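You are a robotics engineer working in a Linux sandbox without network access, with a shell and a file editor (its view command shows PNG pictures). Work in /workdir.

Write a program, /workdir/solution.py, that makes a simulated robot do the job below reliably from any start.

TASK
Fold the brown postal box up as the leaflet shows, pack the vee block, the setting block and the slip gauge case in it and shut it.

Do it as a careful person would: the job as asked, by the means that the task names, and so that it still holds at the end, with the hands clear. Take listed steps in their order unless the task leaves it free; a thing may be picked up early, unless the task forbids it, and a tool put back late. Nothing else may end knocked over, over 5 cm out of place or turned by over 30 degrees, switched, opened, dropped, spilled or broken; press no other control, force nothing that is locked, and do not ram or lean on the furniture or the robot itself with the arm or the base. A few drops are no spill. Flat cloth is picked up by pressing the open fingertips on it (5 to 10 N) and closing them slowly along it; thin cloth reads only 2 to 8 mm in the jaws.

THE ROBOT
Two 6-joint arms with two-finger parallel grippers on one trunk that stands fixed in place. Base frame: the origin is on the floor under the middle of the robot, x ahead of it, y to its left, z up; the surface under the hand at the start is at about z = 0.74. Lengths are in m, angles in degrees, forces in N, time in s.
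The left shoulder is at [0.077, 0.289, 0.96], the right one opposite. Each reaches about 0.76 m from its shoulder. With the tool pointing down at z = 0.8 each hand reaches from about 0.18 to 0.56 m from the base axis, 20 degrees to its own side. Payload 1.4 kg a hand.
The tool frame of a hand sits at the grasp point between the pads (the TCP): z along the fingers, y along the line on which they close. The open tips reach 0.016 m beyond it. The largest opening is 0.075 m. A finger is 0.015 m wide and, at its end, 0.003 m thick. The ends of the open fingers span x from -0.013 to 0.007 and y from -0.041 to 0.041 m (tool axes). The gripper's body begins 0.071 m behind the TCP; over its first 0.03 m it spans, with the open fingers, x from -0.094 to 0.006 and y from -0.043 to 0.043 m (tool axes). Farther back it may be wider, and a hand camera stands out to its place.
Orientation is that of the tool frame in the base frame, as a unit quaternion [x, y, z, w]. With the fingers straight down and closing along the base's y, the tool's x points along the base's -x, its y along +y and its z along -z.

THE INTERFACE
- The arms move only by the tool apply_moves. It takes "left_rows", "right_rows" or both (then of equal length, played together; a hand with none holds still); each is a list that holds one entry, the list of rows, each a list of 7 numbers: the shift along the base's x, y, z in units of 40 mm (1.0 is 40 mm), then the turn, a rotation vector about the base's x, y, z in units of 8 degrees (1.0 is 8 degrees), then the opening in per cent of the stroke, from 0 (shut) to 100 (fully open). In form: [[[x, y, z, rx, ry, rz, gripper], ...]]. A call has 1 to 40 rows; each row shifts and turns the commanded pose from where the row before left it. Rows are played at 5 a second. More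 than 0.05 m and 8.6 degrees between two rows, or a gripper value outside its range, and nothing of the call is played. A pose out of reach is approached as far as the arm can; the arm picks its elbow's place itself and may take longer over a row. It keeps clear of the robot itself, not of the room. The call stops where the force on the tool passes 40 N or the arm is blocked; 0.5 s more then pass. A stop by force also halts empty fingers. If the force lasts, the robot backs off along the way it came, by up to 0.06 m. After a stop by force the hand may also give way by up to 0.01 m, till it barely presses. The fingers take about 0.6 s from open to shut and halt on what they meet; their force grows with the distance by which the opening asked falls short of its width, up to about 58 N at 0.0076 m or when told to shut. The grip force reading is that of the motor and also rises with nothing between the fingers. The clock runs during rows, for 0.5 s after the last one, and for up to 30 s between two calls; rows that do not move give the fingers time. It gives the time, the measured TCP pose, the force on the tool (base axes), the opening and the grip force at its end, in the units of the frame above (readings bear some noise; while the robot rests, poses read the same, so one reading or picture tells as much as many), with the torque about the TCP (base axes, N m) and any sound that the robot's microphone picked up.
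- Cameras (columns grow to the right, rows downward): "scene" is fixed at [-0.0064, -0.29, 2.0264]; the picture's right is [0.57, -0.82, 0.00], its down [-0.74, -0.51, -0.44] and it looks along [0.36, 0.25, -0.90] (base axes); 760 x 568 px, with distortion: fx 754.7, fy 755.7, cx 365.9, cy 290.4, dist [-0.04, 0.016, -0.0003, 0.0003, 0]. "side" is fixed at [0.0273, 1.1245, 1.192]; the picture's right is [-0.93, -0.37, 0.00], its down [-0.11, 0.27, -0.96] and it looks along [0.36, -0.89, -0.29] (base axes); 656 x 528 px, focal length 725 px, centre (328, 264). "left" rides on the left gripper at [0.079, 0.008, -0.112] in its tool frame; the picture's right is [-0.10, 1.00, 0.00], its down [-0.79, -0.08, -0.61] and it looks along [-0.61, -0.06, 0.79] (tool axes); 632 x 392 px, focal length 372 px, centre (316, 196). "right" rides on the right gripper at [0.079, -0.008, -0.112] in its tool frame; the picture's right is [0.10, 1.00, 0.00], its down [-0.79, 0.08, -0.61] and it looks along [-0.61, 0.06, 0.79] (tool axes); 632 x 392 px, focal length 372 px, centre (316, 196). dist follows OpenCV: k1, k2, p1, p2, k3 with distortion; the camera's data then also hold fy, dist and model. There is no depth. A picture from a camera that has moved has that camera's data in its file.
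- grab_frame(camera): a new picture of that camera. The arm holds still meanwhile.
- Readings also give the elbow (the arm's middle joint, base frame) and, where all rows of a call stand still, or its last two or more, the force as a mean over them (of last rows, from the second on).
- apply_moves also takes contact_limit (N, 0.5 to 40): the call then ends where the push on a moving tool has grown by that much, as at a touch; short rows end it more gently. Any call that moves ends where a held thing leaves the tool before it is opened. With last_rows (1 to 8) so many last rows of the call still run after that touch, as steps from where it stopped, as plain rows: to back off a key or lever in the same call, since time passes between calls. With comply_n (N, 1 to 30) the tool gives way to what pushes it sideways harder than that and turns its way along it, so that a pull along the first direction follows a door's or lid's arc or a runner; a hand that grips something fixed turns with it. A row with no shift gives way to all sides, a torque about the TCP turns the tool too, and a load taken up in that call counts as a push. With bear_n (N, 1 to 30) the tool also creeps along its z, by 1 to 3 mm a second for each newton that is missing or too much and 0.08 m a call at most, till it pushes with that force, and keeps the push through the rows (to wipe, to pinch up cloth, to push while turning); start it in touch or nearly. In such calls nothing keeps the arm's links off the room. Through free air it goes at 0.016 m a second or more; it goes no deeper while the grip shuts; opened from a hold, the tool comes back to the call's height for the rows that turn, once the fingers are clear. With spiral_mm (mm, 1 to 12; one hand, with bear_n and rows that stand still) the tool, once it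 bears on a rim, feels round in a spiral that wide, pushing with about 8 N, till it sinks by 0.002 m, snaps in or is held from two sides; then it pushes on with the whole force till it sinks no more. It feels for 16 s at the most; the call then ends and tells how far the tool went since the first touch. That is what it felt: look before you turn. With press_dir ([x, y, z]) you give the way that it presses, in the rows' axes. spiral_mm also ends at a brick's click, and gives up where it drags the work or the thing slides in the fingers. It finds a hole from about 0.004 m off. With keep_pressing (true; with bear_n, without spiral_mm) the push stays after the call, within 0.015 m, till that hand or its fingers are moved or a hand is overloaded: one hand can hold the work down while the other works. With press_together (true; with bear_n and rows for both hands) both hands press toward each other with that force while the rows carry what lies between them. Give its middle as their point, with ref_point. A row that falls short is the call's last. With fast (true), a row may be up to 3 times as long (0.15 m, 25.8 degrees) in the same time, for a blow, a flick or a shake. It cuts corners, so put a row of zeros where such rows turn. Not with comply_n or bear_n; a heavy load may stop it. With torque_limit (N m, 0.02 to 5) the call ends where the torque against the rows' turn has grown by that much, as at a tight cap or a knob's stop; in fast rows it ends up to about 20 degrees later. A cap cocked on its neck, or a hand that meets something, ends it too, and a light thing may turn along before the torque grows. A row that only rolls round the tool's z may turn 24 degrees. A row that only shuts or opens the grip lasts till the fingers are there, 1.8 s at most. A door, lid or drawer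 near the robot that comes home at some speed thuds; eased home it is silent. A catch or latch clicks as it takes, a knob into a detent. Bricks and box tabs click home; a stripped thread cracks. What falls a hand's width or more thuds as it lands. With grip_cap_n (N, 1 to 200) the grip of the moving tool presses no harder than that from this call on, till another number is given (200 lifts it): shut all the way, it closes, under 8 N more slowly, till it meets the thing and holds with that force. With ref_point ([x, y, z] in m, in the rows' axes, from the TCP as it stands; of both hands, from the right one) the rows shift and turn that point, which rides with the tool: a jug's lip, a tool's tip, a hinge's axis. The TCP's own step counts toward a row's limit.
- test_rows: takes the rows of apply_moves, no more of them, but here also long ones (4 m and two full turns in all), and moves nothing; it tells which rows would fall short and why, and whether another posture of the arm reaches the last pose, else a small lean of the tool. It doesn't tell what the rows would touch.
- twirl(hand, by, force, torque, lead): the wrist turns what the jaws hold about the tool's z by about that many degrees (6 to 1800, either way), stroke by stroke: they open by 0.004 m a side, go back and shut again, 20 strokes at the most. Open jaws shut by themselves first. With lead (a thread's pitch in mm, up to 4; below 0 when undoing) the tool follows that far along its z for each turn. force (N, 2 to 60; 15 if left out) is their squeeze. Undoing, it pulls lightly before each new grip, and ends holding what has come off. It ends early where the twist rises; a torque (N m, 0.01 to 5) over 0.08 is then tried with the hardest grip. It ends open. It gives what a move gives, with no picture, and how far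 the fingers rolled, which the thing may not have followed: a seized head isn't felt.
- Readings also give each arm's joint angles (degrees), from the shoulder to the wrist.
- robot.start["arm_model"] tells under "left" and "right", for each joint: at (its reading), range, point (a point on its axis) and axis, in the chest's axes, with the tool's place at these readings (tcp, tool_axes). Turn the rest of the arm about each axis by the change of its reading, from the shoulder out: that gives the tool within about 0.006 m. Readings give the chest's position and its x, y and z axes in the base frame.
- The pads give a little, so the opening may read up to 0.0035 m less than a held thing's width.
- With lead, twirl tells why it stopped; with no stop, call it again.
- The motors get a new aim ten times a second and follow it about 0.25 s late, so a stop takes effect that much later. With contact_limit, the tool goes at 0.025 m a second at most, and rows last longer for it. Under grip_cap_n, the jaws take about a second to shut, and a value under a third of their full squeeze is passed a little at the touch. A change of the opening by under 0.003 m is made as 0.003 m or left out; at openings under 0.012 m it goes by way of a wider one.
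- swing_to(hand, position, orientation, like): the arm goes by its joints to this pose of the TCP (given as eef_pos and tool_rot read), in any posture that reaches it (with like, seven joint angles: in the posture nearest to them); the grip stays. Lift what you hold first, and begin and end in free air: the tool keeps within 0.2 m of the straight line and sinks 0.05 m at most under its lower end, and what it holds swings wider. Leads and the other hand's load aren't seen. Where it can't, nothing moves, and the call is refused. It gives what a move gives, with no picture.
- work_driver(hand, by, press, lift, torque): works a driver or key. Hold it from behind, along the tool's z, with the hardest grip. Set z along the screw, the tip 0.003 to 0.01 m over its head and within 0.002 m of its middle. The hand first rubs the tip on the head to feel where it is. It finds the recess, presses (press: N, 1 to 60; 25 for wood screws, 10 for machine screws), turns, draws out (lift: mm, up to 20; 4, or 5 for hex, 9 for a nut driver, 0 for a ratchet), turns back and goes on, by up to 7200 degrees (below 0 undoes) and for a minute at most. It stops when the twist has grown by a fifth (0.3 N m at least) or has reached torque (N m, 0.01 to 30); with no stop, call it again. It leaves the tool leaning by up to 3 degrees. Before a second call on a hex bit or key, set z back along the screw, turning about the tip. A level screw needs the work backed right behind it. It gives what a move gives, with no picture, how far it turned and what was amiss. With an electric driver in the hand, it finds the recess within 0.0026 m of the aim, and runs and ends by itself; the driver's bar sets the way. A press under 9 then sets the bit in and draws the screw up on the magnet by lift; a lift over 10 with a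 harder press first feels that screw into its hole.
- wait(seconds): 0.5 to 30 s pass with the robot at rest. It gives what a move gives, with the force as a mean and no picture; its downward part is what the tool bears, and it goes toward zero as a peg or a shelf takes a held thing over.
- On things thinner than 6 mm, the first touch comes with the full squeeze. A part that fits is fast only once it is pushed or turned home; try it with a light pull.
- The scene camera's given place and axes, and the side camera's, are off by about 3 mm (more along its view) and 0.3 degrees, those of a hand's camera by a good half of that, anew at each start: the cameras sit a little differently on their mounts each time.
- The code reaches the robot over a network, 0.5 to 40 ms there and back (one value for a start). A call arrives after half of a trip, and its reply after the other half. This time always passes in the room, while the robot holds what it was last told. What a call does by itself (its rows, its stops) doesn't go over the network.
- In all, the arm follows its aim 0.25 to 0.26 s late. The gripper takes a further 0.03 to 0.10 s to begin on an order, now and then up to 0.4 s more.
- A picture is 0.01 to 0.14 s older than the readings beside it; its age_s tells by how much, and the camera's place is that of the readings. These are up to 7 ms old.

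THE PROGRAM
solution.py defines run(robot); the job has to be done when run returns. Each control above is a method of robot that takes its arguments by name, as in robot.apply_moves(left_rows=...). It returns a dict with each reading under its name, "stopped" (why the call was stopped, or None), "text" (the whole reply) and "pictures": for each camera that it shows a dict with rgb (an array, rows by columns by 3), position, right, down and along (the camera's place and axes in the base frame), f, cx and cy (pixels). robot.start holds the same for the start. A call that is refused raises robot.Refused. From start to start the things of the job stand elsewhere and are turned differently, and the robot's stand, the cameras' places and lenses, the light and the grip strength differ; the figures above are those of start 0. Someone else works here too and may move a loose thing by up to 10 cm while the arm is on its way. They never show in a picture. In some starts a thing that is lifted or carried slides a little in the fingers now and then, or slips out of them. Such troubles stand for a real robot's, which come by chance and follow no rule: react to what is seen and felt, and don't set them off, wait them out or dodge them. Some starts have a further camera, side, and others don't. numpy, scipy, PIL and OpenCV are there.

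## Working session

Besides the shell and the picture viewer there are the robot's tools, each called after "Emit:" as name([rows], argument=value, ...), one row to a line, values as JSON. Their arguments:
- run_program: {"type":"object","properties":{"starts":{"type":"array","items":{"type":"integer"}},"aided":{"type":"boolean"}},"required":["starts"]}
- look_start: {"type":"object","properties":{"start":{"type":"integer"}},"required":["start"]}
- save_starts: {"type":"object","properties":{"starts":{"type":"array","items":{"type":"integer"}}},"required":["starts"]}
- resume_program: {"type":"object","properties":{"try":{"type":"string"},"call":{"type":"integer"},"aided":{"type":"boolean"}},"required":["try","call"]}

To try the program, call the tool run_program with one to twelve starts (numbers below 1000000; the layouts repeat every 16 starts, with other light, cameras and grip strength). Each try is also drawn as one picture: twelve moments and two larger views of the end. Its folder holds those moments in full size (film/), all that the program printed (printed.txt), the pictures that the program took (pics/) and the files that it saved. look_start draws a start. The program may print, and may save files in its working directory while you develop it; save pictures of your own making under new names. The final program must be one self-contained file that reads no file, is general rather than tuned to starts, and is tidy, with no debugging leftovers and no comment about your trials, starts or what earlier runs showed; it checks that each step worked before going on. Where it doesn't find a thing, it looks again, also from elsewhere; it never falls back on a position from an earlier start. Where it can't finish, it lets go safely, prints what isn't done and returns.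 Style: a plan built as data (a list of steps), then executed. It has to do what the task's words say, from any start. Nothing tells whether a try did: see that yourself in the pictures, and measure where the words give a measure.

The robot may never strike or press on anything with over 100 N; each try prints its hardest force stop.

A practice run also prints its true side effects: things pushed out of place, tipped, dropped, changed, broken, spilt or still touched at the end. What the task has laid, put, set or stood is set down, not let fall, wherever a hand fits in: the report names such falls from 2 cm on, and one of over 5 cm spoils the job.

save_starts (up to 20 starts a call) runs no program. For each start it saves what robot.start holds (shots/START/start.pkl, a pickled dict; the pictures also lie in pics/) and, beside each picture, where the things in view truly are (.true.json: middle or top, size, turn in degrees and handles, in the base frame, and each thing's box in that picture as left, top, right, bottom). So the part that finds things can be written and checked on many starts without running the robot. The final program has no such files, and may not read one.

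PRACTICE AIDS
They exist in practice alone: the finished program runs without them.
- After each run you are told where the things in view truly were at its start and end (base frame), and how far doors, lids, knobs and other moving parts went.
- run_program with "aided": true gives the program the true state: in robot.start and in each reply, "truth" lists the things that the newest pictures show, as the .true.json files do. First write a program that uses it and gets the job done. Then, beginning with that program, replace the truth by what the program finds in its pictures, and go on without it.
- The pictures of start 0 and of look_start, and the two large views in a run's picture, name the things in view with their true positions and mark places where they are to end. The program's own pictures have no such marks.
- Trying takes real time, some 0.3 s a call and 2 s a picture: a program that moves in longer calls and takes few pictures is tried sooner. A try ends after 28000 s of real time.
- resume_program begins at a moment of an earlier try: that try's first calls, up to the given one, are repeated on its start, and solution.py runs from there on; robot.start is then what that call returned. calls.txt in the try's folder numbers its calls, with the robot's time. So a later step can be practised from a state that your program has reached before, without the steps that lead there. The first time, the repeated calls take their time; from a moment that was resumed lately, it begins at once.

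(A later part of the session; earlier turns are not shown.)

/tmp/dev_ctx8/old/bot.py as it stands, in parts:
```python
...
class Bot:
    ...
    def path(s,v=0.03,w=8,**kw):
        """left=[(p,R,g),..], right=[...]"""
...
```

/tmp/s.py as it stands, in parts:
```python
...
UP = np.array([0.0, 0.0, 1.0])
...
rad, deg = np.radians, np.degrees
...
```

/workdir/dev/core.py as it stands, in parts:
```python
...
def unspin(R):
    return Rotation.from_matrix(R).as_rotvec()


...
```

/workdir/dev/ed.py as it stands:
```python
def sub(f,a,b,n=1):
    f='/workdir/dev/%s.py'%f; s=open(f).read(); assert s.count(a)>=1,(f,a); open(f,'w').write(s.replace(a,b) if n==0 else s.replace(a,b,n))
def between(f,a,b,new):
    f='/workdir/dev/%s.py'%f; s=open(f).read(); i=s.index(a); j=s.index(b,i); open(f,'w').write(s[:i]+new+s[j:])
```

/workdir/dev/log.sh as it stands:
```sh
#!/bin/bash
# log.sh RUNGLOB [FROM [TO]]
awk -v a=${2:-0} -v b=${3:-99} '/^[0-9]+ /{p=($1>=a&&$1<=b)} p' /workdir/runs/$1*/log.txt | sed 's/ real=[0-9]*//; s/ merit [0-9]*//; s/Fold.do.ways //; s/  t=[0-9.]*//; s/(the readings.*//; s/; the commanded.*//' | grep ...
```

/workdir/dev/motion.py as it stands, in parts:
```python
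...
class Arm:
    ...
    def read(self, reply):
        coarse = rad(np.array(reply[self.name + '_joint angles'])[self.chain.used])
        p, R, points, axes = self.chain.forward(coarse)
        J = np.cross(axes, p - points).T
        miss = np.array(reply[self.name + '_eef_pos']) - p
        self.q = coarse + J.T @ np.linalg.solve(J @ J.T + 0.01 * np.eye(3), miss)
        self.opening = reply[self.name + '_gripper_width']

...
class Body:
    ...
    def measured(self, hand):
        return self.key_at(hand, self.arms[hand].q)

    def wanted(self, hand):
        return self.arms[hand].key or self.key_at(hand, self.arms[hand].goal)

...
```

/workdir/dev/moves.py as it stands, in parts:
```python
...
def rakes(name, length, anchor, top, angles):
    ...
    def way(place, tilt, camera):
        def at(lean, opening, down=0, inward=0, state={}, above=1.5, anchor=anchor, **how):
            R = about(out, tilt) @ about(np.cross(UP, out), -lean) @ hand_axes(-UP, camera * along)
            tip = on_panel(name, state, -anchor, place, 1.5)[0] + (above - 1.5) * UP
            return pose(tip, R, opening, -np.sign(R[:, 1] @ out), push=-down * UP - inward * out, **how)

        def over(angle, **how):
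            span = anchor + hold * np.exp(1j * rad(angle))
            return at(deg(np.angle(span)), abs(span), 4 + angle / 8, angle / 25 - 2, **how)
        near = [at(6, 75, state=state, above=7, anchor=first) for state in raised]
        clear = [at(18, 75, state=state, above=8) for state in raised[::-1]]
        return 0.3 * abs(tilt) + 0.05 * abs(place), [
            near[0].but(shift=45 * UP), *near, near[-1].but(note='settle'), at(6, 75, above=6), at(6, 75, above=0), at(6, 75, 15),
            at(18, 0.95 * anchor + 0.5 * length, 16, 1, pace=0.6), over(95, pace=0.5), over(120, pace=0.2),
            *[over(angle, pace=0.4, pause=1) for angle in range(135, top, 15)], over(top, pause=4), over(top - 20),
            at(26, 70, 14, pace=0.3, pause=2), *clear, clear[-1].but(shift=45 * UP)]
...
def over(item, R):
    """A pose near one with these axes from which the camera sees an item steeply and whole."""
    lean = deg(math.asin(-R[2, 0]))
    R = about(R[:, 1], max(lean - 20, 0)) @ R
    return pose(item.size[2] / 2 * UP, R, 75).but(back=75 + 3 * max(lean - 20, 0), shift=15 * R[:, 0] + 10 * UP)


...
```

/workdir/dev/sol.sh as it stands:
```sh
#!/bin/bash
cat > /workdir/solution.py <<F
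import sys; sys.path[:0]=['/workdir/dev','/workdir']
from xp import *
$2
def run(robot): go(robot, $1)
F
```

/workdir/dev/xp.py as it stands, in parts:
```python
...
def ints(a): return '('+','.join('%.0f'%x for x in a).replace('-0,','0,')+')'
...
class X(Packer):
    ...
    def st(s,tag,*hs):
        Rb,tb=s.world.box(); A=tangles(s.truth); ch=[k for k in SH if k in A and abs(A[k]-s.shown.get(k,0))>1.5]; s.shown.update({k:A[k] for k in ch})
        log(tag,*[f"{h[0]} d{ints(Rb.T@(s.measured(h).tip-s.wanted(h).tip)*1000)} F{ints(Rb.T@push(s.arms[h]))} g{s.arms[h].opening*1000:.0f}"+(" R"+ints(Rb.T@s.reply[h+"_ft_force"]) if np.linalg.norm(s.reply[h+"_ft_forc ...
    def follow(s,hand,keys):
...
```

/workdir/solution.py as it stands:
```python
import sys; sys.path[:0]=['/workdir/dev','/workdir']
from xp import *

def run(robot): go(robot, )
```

View /workdir/v/a.png

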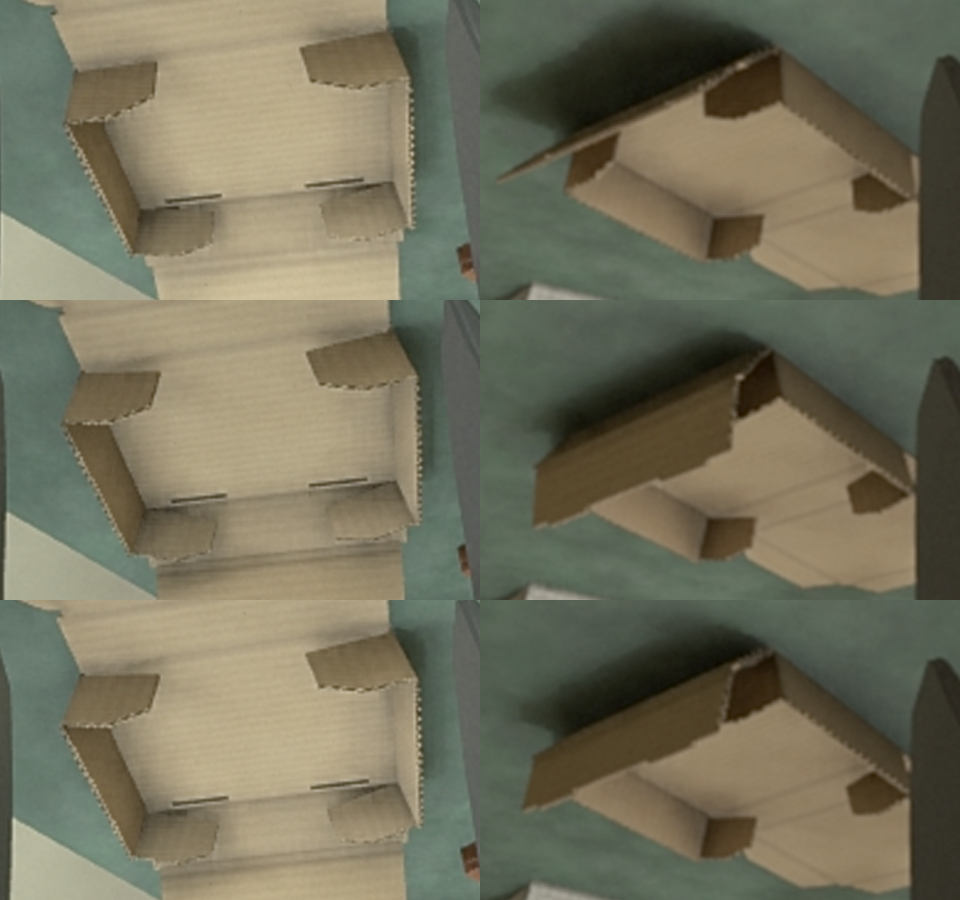

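```bash
cd /workdir && dev/sol.sh "resume=('134_start22',15), last=15, detail=('bend its',), tries=2" "FINE+=['front','top','inner']"
```

```text
(no output)
```

Emit:
resume_program(try="134_start22", call=268, aided=true)

```text
start 22: the program ran to its end; ended at 684 s after 54 calls; force stops 0; side effects: none; picture: runs/135_start22/film.png
truly, at the start (base frame, m): brown postal box middle [0.359, 0.158, 0.741], turned -47.0 degrees; vee block middle [0.534, 0.017, 0.752], turned -32.0 degrees; brown postal box inside top [0.36, 0.159, 0.743], turned -47.0 degrees; setting block middle [0.544, -0.197, 0.75], turned 86.0 degrees; slip gauge case middle [0.636, 0.139, 0.751], turned 136.0 degrees; brown postal box back wall middle [0.425, 0.22, 0.741], turned to -0.0 degrees (shut 90.0, open 0.0); brown postal box left back ear middle [0.357, 0.293, 0.741], turned to 0.0 degrees (shut 90.0, open 0.0); brown postal box left side middle [0.29, 0.232, 0.741], turned to 0.0 degrees (shut 90.0, open 0.0); brown postal box right front ear middle [0.36, 0.022, 0.741], turned to 0.0 degrees (shut 90.0, open 0.0); brown postal box lid middle [0.488, 0.278, 0.741], turned to 0.0 degrees (shut 90.0, open 0.0); brown postal box right back ear middle [0.493, 0.146, 0.741], turned to 0.0 degrees (shut 90.0, open 0.0); brown postal box left lid wing middle [0.428, 0.346, 0.741], turned to 0.0 degrees (shut 90.0, open 0.0); brown postal box right side middle [0.427, 0.084, 0.741], turned to 0.0 degrees (shut 90.0, open 0.0); brown postal box front wall middle [0.292, 0.096, 0.741], turned to -0.0 degrees (shut 90.0, open 0.0); brown postal box left front ear middle [0.223, 0.169, 0.741], turned to 0.0 degrees (shut 90.0, open 0.0); brown postal box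 inner wall middle [0.26, 0.066, 0.741], turned to 0.0 degrees (shut 90.0, open 0.0)
truly, at the end (base frame, m): brown postal box middle [0.4, 0.084, 0.741], turned 23.0 degrees; vee block middle [0.625, -0.128, 0.752], turned -73.0 degrees; brown postal box inside top [0.4, 0.086, 0.743], turned 23.0 degrees; setting block middle [0.544, -0.197, 0.75], turned 86.0 degrees; slip gauge case middle [0.62, -0.021, 0.751], turned 151.0 degrees; brown postal box lid flap middle [0.3, 0.321, 0.742], turned to -0.0 degrees (shut 90.0, open 0.0); brown postal box lid middle [0.332, 0.246, 0.742], turned to -0.0 degrees (shut 90.0, open 0.0); brown postal box right lid wing middle [0.415, 0.284, 0.742], turned to 0.0 degrees (shut 90.0, open 0.0); brown postal box left lid wing middle [0.247, 0.213, 0.742], turned to 0.1 degrees (shut 90.0, open 0.0); box leaflet middle [0.583, 0.497, 0.873], turned -49.0 degrees; brown postal box right back ear middle [0.434, 0.174, 0.766], turned to 85.0 degrees (shut 90.0, open 0.0); brown postal box back wall middle [0.365, 0.168, 0.742], turned to 0.0 degrees (shut 90.0, open 0.0); brown postal box left back ear middle [0.312, 0.123, 0.766], turned to 85.8 degrees (shut 90.0, open 0.0); brown postal box left front ear middle [0.369, -0.007, 0.766], turned to 82.8 degrees (shut 90.0, open 0.0); brown postal box inner wall middle [0.44, -0.011, 0.794], turned to 1.5 degrees (shut 90.0, open 0.0); brown postal box right side middle [0.481, 0.118, 0.76], turned to 73.0 degrees (shut 90.0, open 0.0)
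truly, parts that move: brown postal box back wall turns from 90 (shut) to 0 (open) degrees: -0 at the start, -0.1 to 0.1 on the way, 0 at the end; brown postal box left back ear turns from 90 (shut) to 0 (open) degrees: 0 at the start, -45.4 to 85.9 on the way, 85.8 at the end; brown postal box left side turns from 90 (shut) to 0 (open) degrees: 0 at the start, 0 to 153.5 on the way, 73.2 at the end; brown postal box right front ear turns from 90 (shut) to 0 (open) degrees: 0 at the start, -27.9 to 148.2 on the way, 82.9 at the end; brown postal box lid turns from 90 (shut) to 0 (open) degrees: 0 at the start, 0 to 0.1 on the way, -0 at the end; brown postal box right back ear turns from 90 (shut) to 0 (open) degrees: 0 at the start, -24.3 to 85.1 on the way, 85 at the end; brown postal box left lid wing turns from 90 (shut) to 0 (open) degrees: 0 at the start, 0 to 0.1 on the way, 0.1 at the end; brown postal box right side turns from 90 (shut) to 0 (open) degrees: 0 at the start, 0 to 145.9 on the way, 73 at the end
left: ['bend its top over']
```

```bash
cd /workdir && dev/log.sh 135 | sed 's/box([^)]*)//'
```

```text
15 bend its top over call=268
  right room 18 (joints 38) #4 (399,91,23)
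   (0,15,7) l d(-6,2,-3) F(1,1,1) g0  s-=86 s+=81 fe-=83 fe+=83 be-=86 be+=85 44.9 1.4 1.4 (-1292,619)
   (0,15,3) l d(-7,5,-4) F(1,0,-15) g0 R(-2,2,19)   44.9 1.4 1.4 (-1292,619)
   (-8,-168,68) r d(-1,1,-3) F(0,0,1) g50   44.9 1.4 1.4 (-1292,619)
   (0,-157,31) r d(-2,0,-3) F(0,0,1) g50   44.9 1.4 1.4 (-1292,619)
   (0,-115,62) r d(-3,6,-2) F(0,0,1) g50  fe-=88 fe+=87 79.0 3.2 2.5 (-833,841)
   (0,-84,62) r d(-3,3,-4) F(0,3,0) g49  s-=80 fe-=124 fe+=119 94.4 14.1 10.4 (-478,797)
   (0,-74,56) r d(-4,4,-3) F(0,4,-2) g50  s-=73 s+=74 fe-=141 fe+=148 101.3 19.3 11.4 (-348,734)
   (0,-68,47) r d(-4,3,-4) F(0,1,-4) g50  s+=72 fe+=144 101.9 41.7 11.9 (-231,589)
   (0,-65,33) r d(-4,-1,3) F(1,-1,-11) g50  fe-=136 fe+=136 100.8 54.9 11.8 (-206,501)
   (0,-66,25) r d(-4,0,7) F(1,-1,-17) g50 R(0,0,21)  fe-=140 fe+=140 101.1 56.9 12.3 (-199,480)
   (0,-66,25) r d(-4,0,7) F(1,-1,-17) g50 R(0,1,22)   101.0 57.8 12.3 (-198,474)
   (0,-72,43) r d(-2,3,0) F(0,-1,-2) g50  fe-=120 fe+=120 96.9 54.0 7.5 (-252,569)
   (0,-117,65) r d(-4,1,-4) F(0,-1,1) g50  fe-=83 fe+=83 62.4 32.4 1.7 (-843,804)
   (-8,-128,103) r d(0,0,-1) F(0,0,0) g50   57.9 31.5 1.5 (-913,792)
   (0,15,7) l d(-3,0,-1) F(0,1,1) g0   57.9 31.5 1.5 (-913,792)
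   (0,15,53) l d(-1,-2,1) F(0,0,0) g0   57.9 31.5 1.5 (-913,792)
    => i98  s-=73 s+=73 fr=58 tp=32 peak 22 | err tp-8 in+9
15 bend its top over call=296
  right room 7 (joints 9) #8 (399,91,23)
   (0,45,7) l d(-3,3,-1) F(0,0,0) g0   57.9 31.5 1.5 (-913,792)
   (0,45,3) l d(-3,5,-3) F(0,0,-15) g0 R(2,1,21)   57.9 31.5 1.5 (-913,792)
   (0,-147,97) r d(-5,0,-8) F(1,0,2) g51   57.9 31.5 1.5 (-913,792)
   (0,-136,58) r d(-1,-1,-5) F(0,0,1) g51   57.9 31.5 1.5 (-913,792)
   (0,-115,62) r d(-3,8,2) F(0,1,0) g51   68.4 31.7 1.5 (-766,814)
   (0,-84,62) r d(-1,26,1) F(0,1,0) g51   69.1 31.9 1.2 (-757,815)
   (0,-74,56) r d(1,21,-1) F(0,1,-1) g51  fe-=85 fe+=85 77.0 33.3 1.3 (-636,809)
   (0,-68,47) r d(0,-7,-9) F(0,3,-3) g51  fe-=83 fe+=83 45.6 33.4 1.3 (-1060,734)
   (0,-65,33) r d(-8,-18,-29) F(0,-1,-2) g51   45.6 31.4 1.5 (-1074,731)
   (0,-66,25) r d(-8,-17,-24) F(0,-1,-8) g50   45.6 31.4 1.5 (-1074,731)
   (0,-66,25) r d(-8,-17,-24) F(0,-1,-8) g50   45.6 31.4 1.5 (-1074,731)
   (0,-72,43) r d(-4,-4,-9) F(1,0,0) g51   46.4 31.4 1.5 (-1064,736)
   (0,-117,65) r d(-3,-1,-4) F(1,0,1) g51   46.5 31.4 1.5 (-1063,737)
   (0,-128,104) r d(-1,0,-5) F(0,-1,1) g51   46.5 31.4 1.5 (-1063,737)
   (0,45,7) l d(0,-1,0) F(0,0,-0) g0   46.5 31.4 1.5 (-1063,737)
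   (0,45,53) l d(1,-2,0) F(0,0,0) g0   46.5 31.4 1.5 (-1063,737)
    => i102  fr=46 peak 22 | err tp-10 in+9
LEFT ['bend its top over'] t=684
```

```bash
cd /workdir && cat dev/tab.py | head -20; python3 - <<'E'
import glob,re
rows=[]
for d in sorted(glob.glob('runs/1[0-9][0-9]_*')):
    if d[5:8] not in ('100','110','129','134'): continue
    t=open(d+'/log.txt').read()
    for b in re.split(r'\n(?=\d+ )',t):
        m=re.match(r'\d+ (fold|crease) the side(.)',b)
        if not m: continue
        w=re.search(r'Fold.do.ways (\w+) room (\d+).*#(\d+) \((\S+)\)(.*)',b,re.S)
        if not w: continue
        r=re.search(r'=> i\d+ box\((\S+)\)(.*?)peak (\d+)',w[5]); s=re.search(r's[-+]=(\d+)',r[2])
        rows.append((m[1][0]+m[2],'R' if int(w[4].split(',')[2])>60 else 'N',w[1][0],int(w[3]),'%s:%s>%s%s'%(d[14:],r[1].split(',')[0],s[1] if s else '-','!' if 'limit' in w[5] else '')))
from itertools import groupby
for k,g in groupby(sorted(rows),key=lambda r:r[:4]): print(*k,' '.join(x[4] for x in g))
E
```

```text
"""python3 dev/tab.py 'regex of step' [first run]: the last work line and outcome of each attempt"""
import sys,glob,re
first=int(sys.argv[2]) if len(sys.argv)>2 else 0
for d in sorted(glob.glob('/workdir/runs/*')):
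    if int(d[14:17])<first: continue
    try: L=open(d+'/log.txt').read().split('\n')
    except: continue
    blocks=[]
    for l in L:
        if re.match(r'\d+ ',l): blocks.append([l])
        elif blocks: blocks[-1].append(l)
    for b in blocks:
        if re.search(sys.argv[1],b[0]):
            k=[i for i,l in enumerate(b) if 'do.ways' in l]
            if k: print(d[14:],re.sub(r' +t=\S+| real.*','',b[0]),'|',' '.join(re.sub(r' merit.*?#',' #',re.sub(r'\S*ways |box\(-?[01],-?[01],-?[01]\) |=> i\d+','',l.strip()))[:70] for l in b[k[-1]:] if l.strip() and not l.strip().startswith(('LEFT','TEXT','(','sight')))[:140])
c+ N l 3 8:-11>88
c+ N l 5 11:-20>90 14:-15>90
c+ N l 13 13:-11>88 7:-12>88
c+ N l 15 12:-10>90 15:-9>90 20:-15>88 22:-37>82 26:-11>89 28:-18>89 3:-10>91 4:-19>93 4:-37>82 9:-12>90
c+ N r 17 6:-1>86
c+ R l 5 5:-12>88
c+ R l 14 0:-1>86 2:-3>89
c+ R l 15 21:-1>87
c+ R r 2 18:-3>94 18:-8>85
c+ R r 12 1:-3>94 1:-9>84
c- N l 4 20:18>89
c- N l 12 9:1>87
c- N l 13 4:13>82
c- N l 14 10:3>88 13:30>90! 20:41>-! 20:44>70! 20:48>76! 22:1>88 26:2>87 6:1>88 7:1>87
c- N r 2 3:6>89
c- N r 12 12:17>86 12:3>94 14:1>88 15:3>86 28:15>86 4:5>93 8:4>90
c- N r 14 11:8>90
c- R l 5 21:10>89 5:12>87
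c- R l 15 0:17>89 18:10>89 1:12>91 2:11>91
f+ N l 5 13:-10>70
f+ N l 13 7:-8>70 8:-13>67
f+ N l 15 12:-8>70 14:-8>72 15:-5>72 20:-14>68 22:-9>70 26:-11>69 28:-10>69 3:-8>67 3:-8>72 4:-14>68 9:-9>70
f+ N r 15 11:-3>68
f+ N r 17 6:0>68
f+ R l 14 0:-1>69 18:-23>71! 18:-3>67 21:-3>70 2:-1>70 5:-14>69
f+ R r 12 1:-3>68
f- N l 4 9:1>70
f- N l 12 3:-1>70
f- N l 14 10:2>69 13:1>71 20:42>67! 22:0>71 26:2>69 4:20>69 6:1>69 7:1>70 8:23>71
f- N r 4 11:5>71
f- N r 12 12:9>69 14:4>65 15:2>68 28:10>65
f- N r 22 14:0>73 28:3>73
f- R l 5 21:9>70
f- R l 15 0:13>69 18:10>70 1:12>70 2:10>70 5:8>68
```

```bash
cd /workdir && dev/sol.sh "resume=('134_start20',3), last=4, detail=('side',), tries=1" "FINE+=['side-']"
```

```text
(no output)
```

Emit:
resume_program(try="134_start20", call=63, aided=true)

```text
start 20: the program ran to its end; ended at 183 s after 50 calls; force stops 0; side effects: none; picture: runs/136_start20/film.png
truly, at the start (base frame, m): brown postal box middle [0.377, 0.148, 0.741], turned -55.0 degrees; vee block middle [0.652, -0.135, 0.752], turned -51.0 degrees; brown postal box inside top [0.378, 0.149, 0.743], turned -55.0 degrees; setting block middle [0.594, -0.062, 0.75], turned -152.0 degrees; slip gauge case middle [0.717, -0.023, 0.751], turned 67.0 degrees; brown postal box left side middle [0.319, 0.23, 0.741], turned to 0.0 degrees (shut 90.0, open 0.0); brown postal box left back ear middle [0.393, 0.282, 0.741], turned to 0.0 degrees (shut 90.0, open 0.0); brown postal box left front ear middle [0.244, 0.177, 0.741], turned to 0.0 degrees (shut 90.0, open 0.0); brown postal box back wall middle [0.451, 0.2, 0.741], turned to -0.0 degrees (shut 90.0, open 0.0); brown postal box front wall middle [0.303, 0.096, 0.741], turned to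 -0.0 degrees (shut 90.0, open 0.0); brown postal box wall top middle [0.284, 0.083, 0.741], turned to 0.0 degrees (shut 90.0, open 0.0); brown postal box inner wall middle [0.266, 0.07, 0.741], turned to 0.0 degrees (shut 90.0, open 0.0); brown postal box right side middle [0.435, 0.066, 0.741], turned to 0.0 degrees (shut 90.0, open 0.0); brown postal box left lid wing middle [0.471, 0.326, 0.741], turned to 0.0 degrees (shut 90.0, open 0.0); brown postal box lid middle [0.521, 0.25, 0.741], turned to 0.0 degrees (shut 90.0, open 0.0); brown postal box right back ear middle [0.508, 0.118, 0.741], turned to 0.0 degrees (shut 90.0, open 0.0)
truly, at the end (base frame, m): brown postal box middle [0.435, 0.058, 0.742], turned -55.0 degrees; vee block middle [0.652, -0.135, 0.752], turned -51.0 degrees; brown postal box inside top [0.436, 0.059, 0.743], turned -55.0 degrees; setting block middle [0.594, -0.062, 0.75], turned -152.0 degrees; slip gauge case middle [0.717, -0.023, 0.751], turned 67.0 degrees; brown postal box left back ear middle [0.458, 0.18, 0.761], turned to -15.5 degrees (shut 90.0, open 0.0); brown postal box left side middle [0.388, 0.124, 0.761], turned to 92.0 degrees (shut 90.0, open 0.0); brown postal box right front ear middle [0.417, -0.077, 0.742], turned to 0.1 degrees (shut 90.0, open 0.0); brown postal box left lid wing middle [0.529, 0.236, 0.742], turned to 0.0 degrees (shut 90.0, open 0.0); brown postal box left front ear middle [0.309, 0.086, 0.761], turned to -36.8 degrees (shut 90.0, open 0.0); brown postal box inner wall middle [0.324, -0.019, 0.742], turned to -0.0 degrees (shut 90.0, open 0.0); brown postal box wall top middle [0.342, -0.007, 0.742], turned to -0.0 degrees (shut 90.0, open 0.0); brown postal box front wall middle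 [0.36, 0.006, 0.742], turned to 0.1 degrees (shut 90.0, open 0.0); brown postal box back wall middle [0.509, 0.11, 0.742], turned to -0.0 degrees (shut 90.0, open 0.0); brown postal box right side middle [0.493, -0.024, 0.742], turned to 0.1 degrees (shut 90.0, open 0.0); brown postal box lid middle [0.579, 0.159, 0.742], turned to -0.0 degrees (shut 90.0, open 0.0)
truly, parts that move: brown postal box left side turns from 90 (shut) to 0 (open) degrees: 0 at the start, -0.1 to 162.1 on the way, 92 at the end; brown postal box left back ear turns from 90 (shut) to 0 (open) degrees: 0 at the start, -75.4 to 66 on the way, -15.5 at the end; brown postal box left front ear turns from 90 (shut) to 0 (open) degrees: 0 at the start, -74.6 to 0.2 on the way, -36.8 at the end; brown postal box back wall turns from 90 (shut) to 0 (open) degrees: -0 at the start, -0 to 0.1 on the way, -0 at the end; brown postal box front wall turns from 90 (shut) to 0 (open) degrees: -0 at the start, -0 to 0.2 on the way, 0.1 at the end; brown postal box wall top turns from 90 (shut) to 0 (open) degrees: 0 at the start, 0 to 0 on the way, -0 at the end; brown postal box inner wall turns from 90 (shut) to 0 (open) degrees: 0 at the start, 0 to 0 on the way, -0 at the end; brown postal box right side turns from 90 (shut) to 0 (open) degrees: 0 at the start, 0 to 0.1 on the way, 0.1 at the end
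left: []
```

```bash
cd /workdir && dev/log.sh 136 | head -56
```

```text
3 fold the side- over call=63
  left room 17 (joints) #14 (403,87,-54)
   (-82,0,57) l d(0,0,-1) F(0,0,1) g75 box(9,6,0) be-=-7 52.4
   (-82,0,12) l d(-4,-3,-2) F(0,0,2) g75 box(9,6,0)  52.4
   (-82,0,12) l d(-2,-2,-3) F(0,0,2) g75 box(9,6,0)  52.4
   (-75,0,11) l d(1,1,-1) F(0,0,0) g75 box(9,6,0)  52.4
   (-75,0,5) l d(3,1,0) F(0,0,-0) g75 box(9,6,0)  52.4
   (-75,0,7) l d(2,2,-4) F(0,0,-12) g74 R(1,0,18) box(9,6,0)  52.4
   (-66,0,12) l d(1,3,-4) F(2,0,-14) g60 R(-7,-1,17) box(10,5,0)  77.6
   (-58,0,16) l d(1,4,-4) F(3,0,-15) g48 R(-10,-2,17) box(11,7,0)  100.0
   (-53,0,14) l d(31,15,-7) F(1,-1,-20) g38 R(-22,-6,26) box(41,14,-1)  115.1
   (-50,0,12) l d(32,15,-7) F(2,-1,-22) g31 R(-20,-5,28) box(41,14,-1)  129.1
   (-49,0,11) l d(31,13,-6) F(3,-1,-23) g27 R(4,3,20) box(41,14,-1) fe-=-9 be-=-12 138.6
   (-52,0,14) l d(31,14,-7) F(1,-1,-20) g35 R(-13,-3,27) box(41,14,-1) fe-=0 be-=-7 119.0
   (-69,0,18) l d(26,12,-6) F(-1,0,-13) g69 box(41,14,-1)  73.0
   (-73,0,21) l d(-2,-2,-2) F(0,0,1) g75 box(31,7,-1)  72.9
   (-73,0,66) l d(0,0,-0) F(0,0,0) g75 box(31,7,-1)  72.9
    => i29 box(22,2,-2) s-=73 peak 35
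4 crease the side- call=88
  left room 16 (joints) #13 (417,70,-55)
   (-69,-1,57) l d(2,0,-1) F(0,0,0) g75 box(10,4,0)  72.9
   (-69,-1,12) l d(-3,-2,-4) F(0,-1,1) g75 box(10,4,0)  72.9
   (-69,-1,12) l d(-1,-2,-4) F(0,-1,1) g75 box(10,4,0)  72.9
   (-61,-1,11) l d(2,-1,0) F(0,0,-0) g75 box(10,4,0)  72.9
   (-61,-1,5) l d(0,-2,2) F(0,1,-1) g75 box(10,4,0)  72.9
   (-61,-1,7) l d(0,-4,-4) F(1,0,-14) g74 box(10,4,0)  72.9
   (-59,-2,14) l d(1,-5,-4) F(2,1,-15) g74 R(-7,0,17) box(10,4,0)  78.6
   (-51,-4,20) l d(0,-4,-3) F(3,1,-15) g66 R(-8,-1,18) box(10,4,0)  94.0
   (-44,-3,17) l d(9,-4,-5) F(3,2,-18) g51 R(-20,-3,25) box(19,6,1)  117.9
   (-40,-2,15) l d(16,-3,-6) F(3,2,-20) g40 R(-21,-4,28) box(25,7,1) fe-=-2 135.2
   (-38,-2,11) l d(15,-4,-3) F(4,2,-23) g33 R(3,1,19) box(25,7,1) fe-=-22 be-=-24 144.6
   (-36,-1,7) l d(12,-4,-0) F(5,1,-25) g26 R(0,-1,22) box(25,7,1) fe-=-44 be-=-47 153.7
   (-36,0,4) l d(13,-6,2) F(6,2,-27) g24 R(-1,-1,23) box(25,8,1) fe-=-75 be-=-75 162.1
   (-37,-1,10) l d(17,-7,-6) F(5,2,-23) g30 R(-9,-2,25) box(25,8,1) fe-=-65 be-=-65 155.4
   (-55,-3,18) l d(16,-5,-4) F(-1,2,-14) g69 box(28,7,1) fe-=-37 be-=-16 92.1
   (-59,-2,21) l d(-4,-2,-2) F(0,0,1) g75 box(20,8,0)  92.0
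   (-59,-2,66) l d(1,0,-2) F(0,0,1) g75 box(20,8,0)  92.0
    => i33 box(11,3,0) s-=92 fe-=-37 be-=-16 peak 35
LEFT [] t=183
```

```bash
cd /workdir && python3 - <<'E'
import sys; sys.path.insert(0,'dev')
from ed import *
sub('moves',"push=-down * UP - inward * out, **how)","push=-down * UP - inward * out, squeeze=22, **how)")
sub('moves',"4 + angle / 8, angle / 25 - 2, **how)","4 + angle / 8, np.interp(angle, (120, 170), (0, 5)), **how)")
sub('moves',"0.5 * length, 16, 1, pace=0.6)","0.5 * length, 16, pace=0.6)")
E
dev/sol.sh "resume=('134_start20',3), last=4, tries=1"
```

```text
(no output)
```

Emit:
resume_program(try="134_start20", call=63, aided=true)

```text
start 20: the program ran to its end; ended at 138 s after 15 calls; force stops 1, the hardest at 40 N; side effects: none; picture: runs/137_start20/film.png
truly, at the start (base frame, m): brown postal box middle [0.377, 0.148, 0.741], turned -55.0 degrees; vee block middle [0.652, -0.135, 0.752], turned -51.0 degrees; brown postal box inside top [0.378, 0.149, 0.743], turned -55.0 degrees; setting block middle [0.594, -0.062, 0.75], turned -152.0 degrees; slip gauge case middle [0.717, -0.023, 0.751], turned 67.0 degrees; brown postal box left side middle [0.319, 0.23, 0.741], turned to 0.0 degrees (shut 90.0, open 0.0); brown postal box left back ear middle [0.393, 0.282, 0.741], turned to 0.0 degrees (shut 90.0, open 0.0); brown postal box left front ear middle [0.244, 0.177, 0.741], turned to 0.0 degrees (shut 90.0, open 0.0); brown postal box back wall middle [0.451, 0.2, 0.741], turned to -0.0 degrees (shut 90.0, open 0.0); brown postal box front wall middle [0.303, 0.096, 0.741], turned to -0.0 degrees (shut 90.0, open 0.0); brown postal box wall top middle [0.284, 0.083, 0.741], turned to 0.0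 degrees (shut 90.0, open 0.0); brown postal box inner wall middle [0.266, 0.07, 0.741], turned to 0.0 degrees (shut 90.0, open 0.0); brown postal box right side middle [0.435, 0.066, 0.741], turned to 0.0 degrees (shut 90.0, open 0.0); brown postal box left lid wing middle [0.471, 0.326, 0.741], turned to 0.0 degrees (shut 90.0, open 0.0); brown postal box lid middle [0.521, 0.25, 0.741], turned to 0.0 degrees (shut 90.0, open 0.0); brown postal box right back ear middle [0.508, 0.118, 0.741], turned to 0.0 degrees (shut 90.0, open 0.0)
truly, at the end (base frame, m): brown postal box middle [0.424, 0.07, 0.742], turned -55.0 degrees; vee block middle [0.652, -0.135, 0.752], turned -51.0 degrees; brown postal box inside top [0.425, 0.071, 0.743], turned -55.0 degrees; setting block middle [0.594, -0.062, 0.75], turned -152.0 degrees; slip gauge case middle [0.717, -0.023, 0.751], turned 67.0 degrees; brown postal box left back ear middle [0.443, 0.198, 0.757], turned to -6.8 degrees (shut 90.0, open 0.0); brown postal box left side middle [0.371, 0.145, 0.758], turned to 60.0 degrees (shut 90.0, open 0.0); brown postal box left lid wing middle [0.517, 0.248, 0.742], turned to -0.0 degrees (shut 90.0, open 0.0); brown postal box right front ear middle [0.407, -0.065, 0.742], turned to 0.1 degrees (shut 90.0, open 0.0); brown postal box left front ear middle [0.296, 0.091, 0.758], turned to 0.0 degrees (shut 90.0, open 0.0); brown postal box inner wall middle [0.314, -0.008, 0.742], turned to 0.0 degrees (shut 90.0, open 0.0); brown postal box wall top middle [0.332, 0.005, 0.742], turned to 0.0 degrees (shut 90.0, open 0.0); brown postal box back wall middle [0.498, 0.123, 0.742], turned to 0.0 degrees (shut 90.0, open 0.0); brown postal box front wall middle [0.35, 0.018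, 0.742], turned to 0.1 degrees (shut 90.0, open 0.0); brown postal box lid middle [0.567, 0.173, 0.742], turned to -0.0 degrees (shut 90.0, open 0.0); brown postal box right side middle [0.482, -0.012, 0.742], turned to 0.1 degrees (shut 90.0, open 0.0)
truly, parts that move: brown postal box left side turns from 90 (shut) to 0 (open) degrees: 0 at the start, 0 to 115.5 on the way, 60 at the end; brown postal box left back ear turns from 90 (shut) to 0 (open) degrees: 0 at the start, -7 to 0 on the way, -6.8 at the end; brown postal box left front ear turns from 90 (shut) to 0 (open) degrees: 0 at the start, 0 to 0 on the way, 0 at the end; brown postal box back wall turns from 90 (shut) to 0 (open) degrees: -0 at the start, -0 to 0.1 on the way, 0 at the end; brown postal box front wall turns from 90 (shut) to 0 (open) degrees: -0 at the start, -0 to 0.1 on the way, 0.1 at the end; brown postal box wall top turns from 90 (shut) to 0 (open) degrees: 0 at the start, 0 to 0 on the way, 0 at the end; brown postal box inner wall turns from 90 (shut) to 0 (open) degrees: 0 at the start, 0 to 0 on the way, 0 at the end; brown postal box right side turns from 90 (shut) to 0 (open) degrees: 0 at the start, 0 to 0.1 on the way, 0.1 at the end
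left: ['fold the side- over']
```

```bash
cd /workdir && dev/log.sh 137 | head -56
```

```text
3 fold the side- over call=63
  left room 16 (joints) #4 (403,87,-54)
fold the side- over: stopped in row 24 (left hand): the force on the tool passed its limit at 40 N 
    => i29 box(17,3,-1) s-=60 peak 9 | err s--7
LEFT ['fold the side- over'] t=138
```

```bash
cd /workdir && python3 - <<'E'
import sys; sys.path.insert(0,'dev')
from ed import *
sub('xp',"""g{s.arms[h].opening*1000:.0f}"+""","""g{s.arms[h].opening*1000:.0f}/{s.reply[h+'_finger_force']:.0f} a{ints(deg(Rb.T@unspin(s.measured(h).R@s.wanted(h).R.T)))}"+""")
sub('moves',"over(95, pace=0.5), over(120, pace=0.2),","over(95, pace=0.5), over(105, pace=0.3,pause=3), over(112, pace=0.3,pause=3), over(120, pace=0.2,pause=3),over(127, pace=0.2,pause=3),")
sub('moves',"4 + angle / 8, np.interp","np.interp(angle, (130, 175), (12, 26)), np.interp")
sub('moves',"0.5 * length, 16, pace=0.6)","0.5 * length, 13, pace=0.6)")
E
dev/sol.sh "resume=('134_start20',3), last=3, detail=('side',), tries=1" "FINE+=['side-']"
```

```text
(no output)
```

Emit:
resume_program(try="134_start20", call=63, aided=true)

```text
start 20: the program ran to its end; ended at 152 s after 29 calls; force stops 0; side effects: none; picture: runs/138_start20/film.png
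truly, at the start (base frame, m): brown postal box middle [0.377, 0.148, 0.741], turned -55.0 degrees; vee block middle [0.652, -0.135, 0.752], turned -51.0 degrees; brown postal box inside top [0.378, 0.149, 0.743], turned -55.0 degrees; setting block middle [0.594, -0.062, 0.75], turned -152.0 degrees; slip gauge case middle [0.717, -0.023, 0.751], turned 67.0 degrees; brown postal box left side middle [0.319, 0.23, 0.741], turned to 0.0 degrees (shut 90.0, open 0.0); brown postal box left back ear middle [0.393, 0.282, 0.741], turned to 0.0 degrees (shut 90.0, open 0.0); brown postal box left front ear middle [0.244, 0.177, 0.741], turned to 0.0 degrees (shut 90.0, open 0.0); brown postal box back wall middle [0.451, 0.2, 0.741], turned to -0.0 degrees (shut 90.0, open 0.0); brown postal box front wall middle [0.303, 0.096, 0.741], turned to -0.0 degrees (shut 90.0, open 0.0); brown postal box wall top middle [0.284, 0.083, 0.741], turned to 0.0 degrees (shut 90.0, open 0.0); brown postal box inner wall middle [0.266, 0.07, 0.741], turned to 0.0 degrees (shut 90.0, open 0.0); brown postal box right side middle [0.435, 0.066, 0.741], turned to 0.0 degrees (shut 90.0, open 0.0); brown postal box left lid wing middle [0.471, 0.326, 0.741], turned to 0.0 degrees (shut 90.0, open 0.0); brown postal box lid middle [0.521, 0.25, 0.741], turned to 0.0 degrees (shut 90.0, open 0.0); brown postal box right back ear middle [0.508, 0.118, 0.741], turned to 0.0 degrees (shut 90.0, open 0.0)
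truly, at the end (base frame, m): brown postal box middle [0.413, 0.081, 0.742], turned -54.0 degrees; vee block middle [0.652, -0.135, 0.752], turned -51.0 degrees; brown postal box inside top [0.414, 0.082, 0.743], turned -54.0 degrees; setting block middle [0.594, -0.062, 0.75], turned -152.0 degrees; slip gauge case middle [0.717, -0.023, 0.751], turned 67.0 degrees; brown postal box left back ear middle [0.432, 0.205, 0.759], turned to -6.8 degrees (shut 90.0, open 0.0); brown postal box left side middle [0.361, 0.15, 0.76], turned to 75.8 degrees (shut 90.0, open 0.0); brown postal box left lid wing middle [0.503, 0.26, 0.742], turned to 0.0 degrees (shut 90.0, open 0.0); brown postal box right front ear middle [0.398, -0.055, 0.742], turned to 0.1 degrees (shut 90.0, open 0.0); brown postal box left front ear middle [0.288, 0.096, 0.76], turned to -0.4 degrees (shut 90.0, open 0.0); brown postal box back wall middle [0.486, 0.135, 0.742], turned to -0.0 degrees (shut 90.0, open 0.0); brown postal box inner wall middle [0.304, 0.0, 0.742], turned to -0.0 degrees (shut 90.0, open 0.0); brown postal box lid middle [0.555, 0.185, 0.741], turned to -0.0 degrees (shut 90.0, open 0.0); brown postal box wall top middle [0.322, 0.014, 0.742], turned to 0.0 degrees (shut 90.0, open 0.0); brown postal box front wall middle [0.34, 0.027, 0.742], turned to 0.1 degrees (shut 90.0, open 0.0); brown postal box lid flap middle [0.62, 0.233, 0.741], turned to 0.0 degrees (shut 90.0, open 0.0)
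truly, parts that move: brown postal box left side turns from 90 (shut) to 0 (open) degrees: 0 at the start, 0 to 134.3 on the way, 75.8 at the end; brown postal box left back ear turns from 90 (shut) to 0 (open) degrees: 0 at the start, -7 to 0 on the way, -6.8 at the end; brown postal box left front ear turns from 90 (shut) to 0 (open) degrees: 0 at the start, -0.4 to 0 on the way, -0.4 at the end; brown postal box back wall turns from 90 (shut) to 0 (open) degrees: -0 at the start, -0 to 0.1 on the way, -0 at the end; brown postal box front wall turns from 90 (shut) to 0 (open) degrees: -0 at the start, -0 to 0.1 on the way, 0.1 at the end; brown postal box wall top turns from 90 (shut) to 0 (open) degrees: 0 at the start, 0 to 0 on the way, 0 at the end; brown postal box inner wall turns from 90 (shut) to 0 (open) degrees: 0 at the start, 0 to 0 on the way, -0 at the end; brown postal box right side turns from 90 (shut) to 0 (open) degrees: 0 at the start, 0 to 0.1 on the way, 0.1 at the end
left: []
```

```bash
cd /workdir && dev/log.sh 138 | tail -18
```

```text
   (-82,-1,12) l d(-3,-3,-3) F(0,0,1) g75/0 a(0,0,-0) box(10,5,-0)  52.4
   (-75,-1,11) l d(2,0,-1) F(0,0,1) g75/0 a(0,0,-0) box(10,5,-0)  52.4
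   (-75,-1,5) l d(2,0,2) F(0,1,-2) g74/0 a(0,0,-0) box(10,5,-0)  52.4
   (-75,-1,7) l d(3,-3,-3) F(0,0,-14) g74/0 a(-1,-1,-0) box(11,5,-0)  52.4
   (-66,-2,12) l d(3,-3,-3) F(0,0,-12) g60/0 a(-1,-1,0) box(11,5,-0)  81.3
   (-58,-3,16) l d(2,-3,-2) F(0,1,-12) g48/0 a(0,0,0) box(11,5,-0)  104.5
   (-56,-3,15) l d(1,-2,-1) F(0,1,-12) g45/0 a(0,0,0) box(11,5,-0)  110.3
   (-55,-3,15) l d(1,-2,-1) F(1,1,-12) g41/0 a(0,0,0) box(11,5,-0)  115.3
   (-53,-2,14) l d(0,-3,-1) F(1,1,-12) g38/0 a(0,0,0) box(11,5,-0)  120.0
   (-52,-2,13) l d(0,-3,-1) F(1,0,-12) g35/0 a(0,0,0) box(11,5,-0)  124.6
   (-50,-2,12) l d(0,-3,-1) F(2,1,-13) g32/0 a(0,0,0) box(11,5,-0)  129.3
   (-49,-2,10) l d(0,-2,-0) F(3,1,-17) g28/0 a(0,0,0) box(11,5,-0)  134.3
   (-52,-2,14) l d(-1,-2,-1) F(1,0,-12) g36/0 a(-1,0,0) box(11,5,-0)  123.1
   (-69,-3,18) l d(-1,-2,-1) F(1,1,-14) g69/0 a(0,0,1) box(11,5,-0)  75.8
   (-73,-2,21) l d(-3,1,-1) F(0,-1,1) g75/0 a(1,1,-0) box(11,5,-0)  75.8
   (-73,-2,66) l d(1,2,-1) F(0,-1,1) g75/0 a(1,0,-0) box(11,5,-0)  75.8
    => i29 box(1,0,0) s-=76 peak 18
LEFT [] t=152
```

```bash
cd /workdir && dev/log.sh 138 | head -2; python3 - <<'E'
import sys; sys.path.insert(0,'dev')
from ed import *
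sub('moves',"over(95, pace=0.5), over(105, pace=0.3,pause=3), over(112, pace=0.3,pause=3), over(120, pace=0.2,pause=3),over(127, pace=0.2,pause=3),","over(95, pace=0.5), over(120, pace=0.2),")
sub('moves',"over(top, pause=4)","over(top, pause=8)")
sub('moves',"np.interp(angle, (130, 175), (12, 26))","np.interp(angle, (125, 150, 175), (12, 21, 26))")
E
dev/sol.sh "resume=('134_start20',3), last=8, tries=1"
```

```text
3 fold the side- over call=63
  left room 16 (joints) #13 (403,87,-54)
```

Emit:
resume_program(try="134_start20", call=63, aided=true)

```text
start 20: the program ran to its end; ended at 269 s after 64 calls; force stops 0; side effects: none; picture: runs/139_start20/film.png
truly, at the start (base frame, m): brown postal box middle [0.377, 0.148, 0.741], turned -55.0 degrees; vee block middle [0.652, -0.135, 0.752], turned -51.0 degrees; brown postal box inside top [0.378, 0.149, 0.743], turned -55.0 degrees; setting block middle [0.594, -0.062, 0.75], turned -152.0 degrees; slip gauge case middle [0.717, -0.023, 0.751], turned 67.0 degrees; brown postal box left side middle [0.319, 0.23, 0.741], turned to 0.0 degrees (shut 90.0, open 0.0); brown postal box left back ear middle [0.393, 0.282, 0.741], turned to 0.0 degrees (shut 90.0, open 0.0); brown postal box left front ear middle [0.244, 0.177, 0.741], turned to 0.0 degrees (shut 90.0, open 0.0); brown postal box back wall middle [0.451, 0.2, 0.741], turned to -0.0 degrees (shut 90.0, open 0.0); brown postal box front wall middle [0.303, 0.096, 0.741], turned to -0.0 degrees (shut 90.0, open 0.0); brown postal box wall top middle [0.284, 0.083, 0.741], turned to 0.0 degrees (shut 90.0, open 0.0); brown postal box inner wall middle [0.266, 0.07, 0.741], turned to 0.0 degrees (shut 90.0, open 0.0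); brown postal box right side middle [0.435, 0.066, 0.741], turned to 0.0 degrees (shut 90.0, open 0.0); brown postal box left lid wing middle [0.471, 0.326, 0.741], turned to 0.0 degrees (shut 90.0, open 0.0); brown postal box lid middle [0.521, 0.25, 0.741], turned to 0.0 degrees (shut 90.0, open 0.0); brown postal box right back ear middle [0.508, 0.118, 0.741], turned to 0.0 degrees (shut 90.0, open 0.0)
truly, at the end (base frame, m): brown postal box middle [0.407, 0.091, 0.742], turned -53.0 degrees; vee block middle [0.652, -0.135, 0.752], turned -51.0 degrees; brown postal box inside top [0.408, 0.092, 0.743], turned -53.0 degrees; setting block middle [0.594, -0.062, 0.75], turned -152.0 degrees; slip gauge case middle [0.717, -0.023, 0.751], turned 67.0 degrees; brown postal box left back ear middle [0.427, 0.214, 0.76], turned to -14.4 degrees (shut 90.0, open 0.0); brown postal box left lid wing middle [0.496, 0.271, 0.742], turned to 0.0 degrees (shut 90.0, open 0.0); brown postal box left side middle [0.358, 0.156, 0.761], turned to 90.6 degrees (shut 90.0, open 0.0); brown postal box left front ear middle [0.28, 0.115, 0.761], turned to -36.2 degrees (shut 90.0, open 0.0); brown postal box right front ear middle [0.388, -0.037, 0.758], turned to -5.0 degrees (shut 90.0, open 0.0); brown postal box back wall middle [0.48, 0.145, 0.742], turned to -0.0 degrees (shut 90.0, open 0.0); brown postal box lid middle [0.548, 0.196, 0.741], turned to 0.0 degrees (shut 90.0, open 0.0); brown postal box inner wall middle [0.299, 0.01, 0.742], turned to -0.0 degrees (shut 90.0, open 0.0); brown postal box wall top middle [0.316, 0.023, 0.742], turned to -0.0 degrees (shut 90.0, open 0.0); brown postal box lid flap middle [0.613, 0.245, 0.741], turned to 0.0 degrees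 (shut 90.0, open 0.0); brown postal box front wall middle [0.334, 0.036, 0.742], turned to 0.0 degrees (shut 90.0, open 0.0)
truly, parts that move: brown postal box left side turns from 90 (shut) to 0 (open) degrees: 0 at the start, 0 to 152.4 on the way, 90.6 at the end; brown postal box left back ear turns from 90 (shut) to 0 (open) degrees: 0 at the start, -41.4 to 0 on the way, -14.4 at the end; brown postal box left front ear turns from 90 (shut) to 0 (open) degrees: 0 at the start, -38 to 0 on the way, -36.2 at the end; brown postal box back wall turns from 90 (shut) to 0 (open) degrees: -0 at the start, -0 to 0.1 on the way, -0 at the end; brown postal box front wall turns from 90 (shut) to 0 (open) degrees: -0 at the start, -0 to 0.1 on the way, 0 at the end; brown postal box wall top turns from 90 (shut) to 0 (open) degrees: 0 at the start, 0 to 0 on the way, -0 at the end; brown postal box inner wall turns from 90 (shut) to 0 (open) degrees: 0 at the start, 0 to 0 on the way, -0 at the end; brown postal box right side turns from 90 (shut) to 0 (open) degrees: 0 at the start, 0 to 104.9 on the way, 66 at the end
left: ['fold the side+ over']
```

```bash
cd /workdir && dev/log.sh 139
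```

```text
3 fold the side- over call=63
  left room 16 (joints) #13 (403,87,-54)
    => i29 box(1,0,0) s-=71 peak 12
4 crease the side- call=77
  right room 23 (joints) #2 (403,86,-54)
    => i33 box(4,0,1) s-=91 fe-=-36 be-=-15 peak 27
5 lift the front ear+ call=88
  right room 13 (edge 13) #23 (406,83,-53)
    sight v36 corr (1,3,2)
    => i37 box(0,1,0) fe+=64 peak 24
6 haul the side+ up call=103
  right room 16 (table 16) #35 (407,84,-53)
    sight v40 corr (2,5,1)
    => i41 box(0,0,-0) s+=52 fe+=-5 peak 26
7 fold the side+ over call=116
  left room 33 (joints) #15 (406,84,-53)
    sight v44 corr (-3,-1,-1)
    => i45 box(-15,1,-0) s+=66 peak 11 | err s+-5
LEFT ['fold the side+ over'] t=269
```

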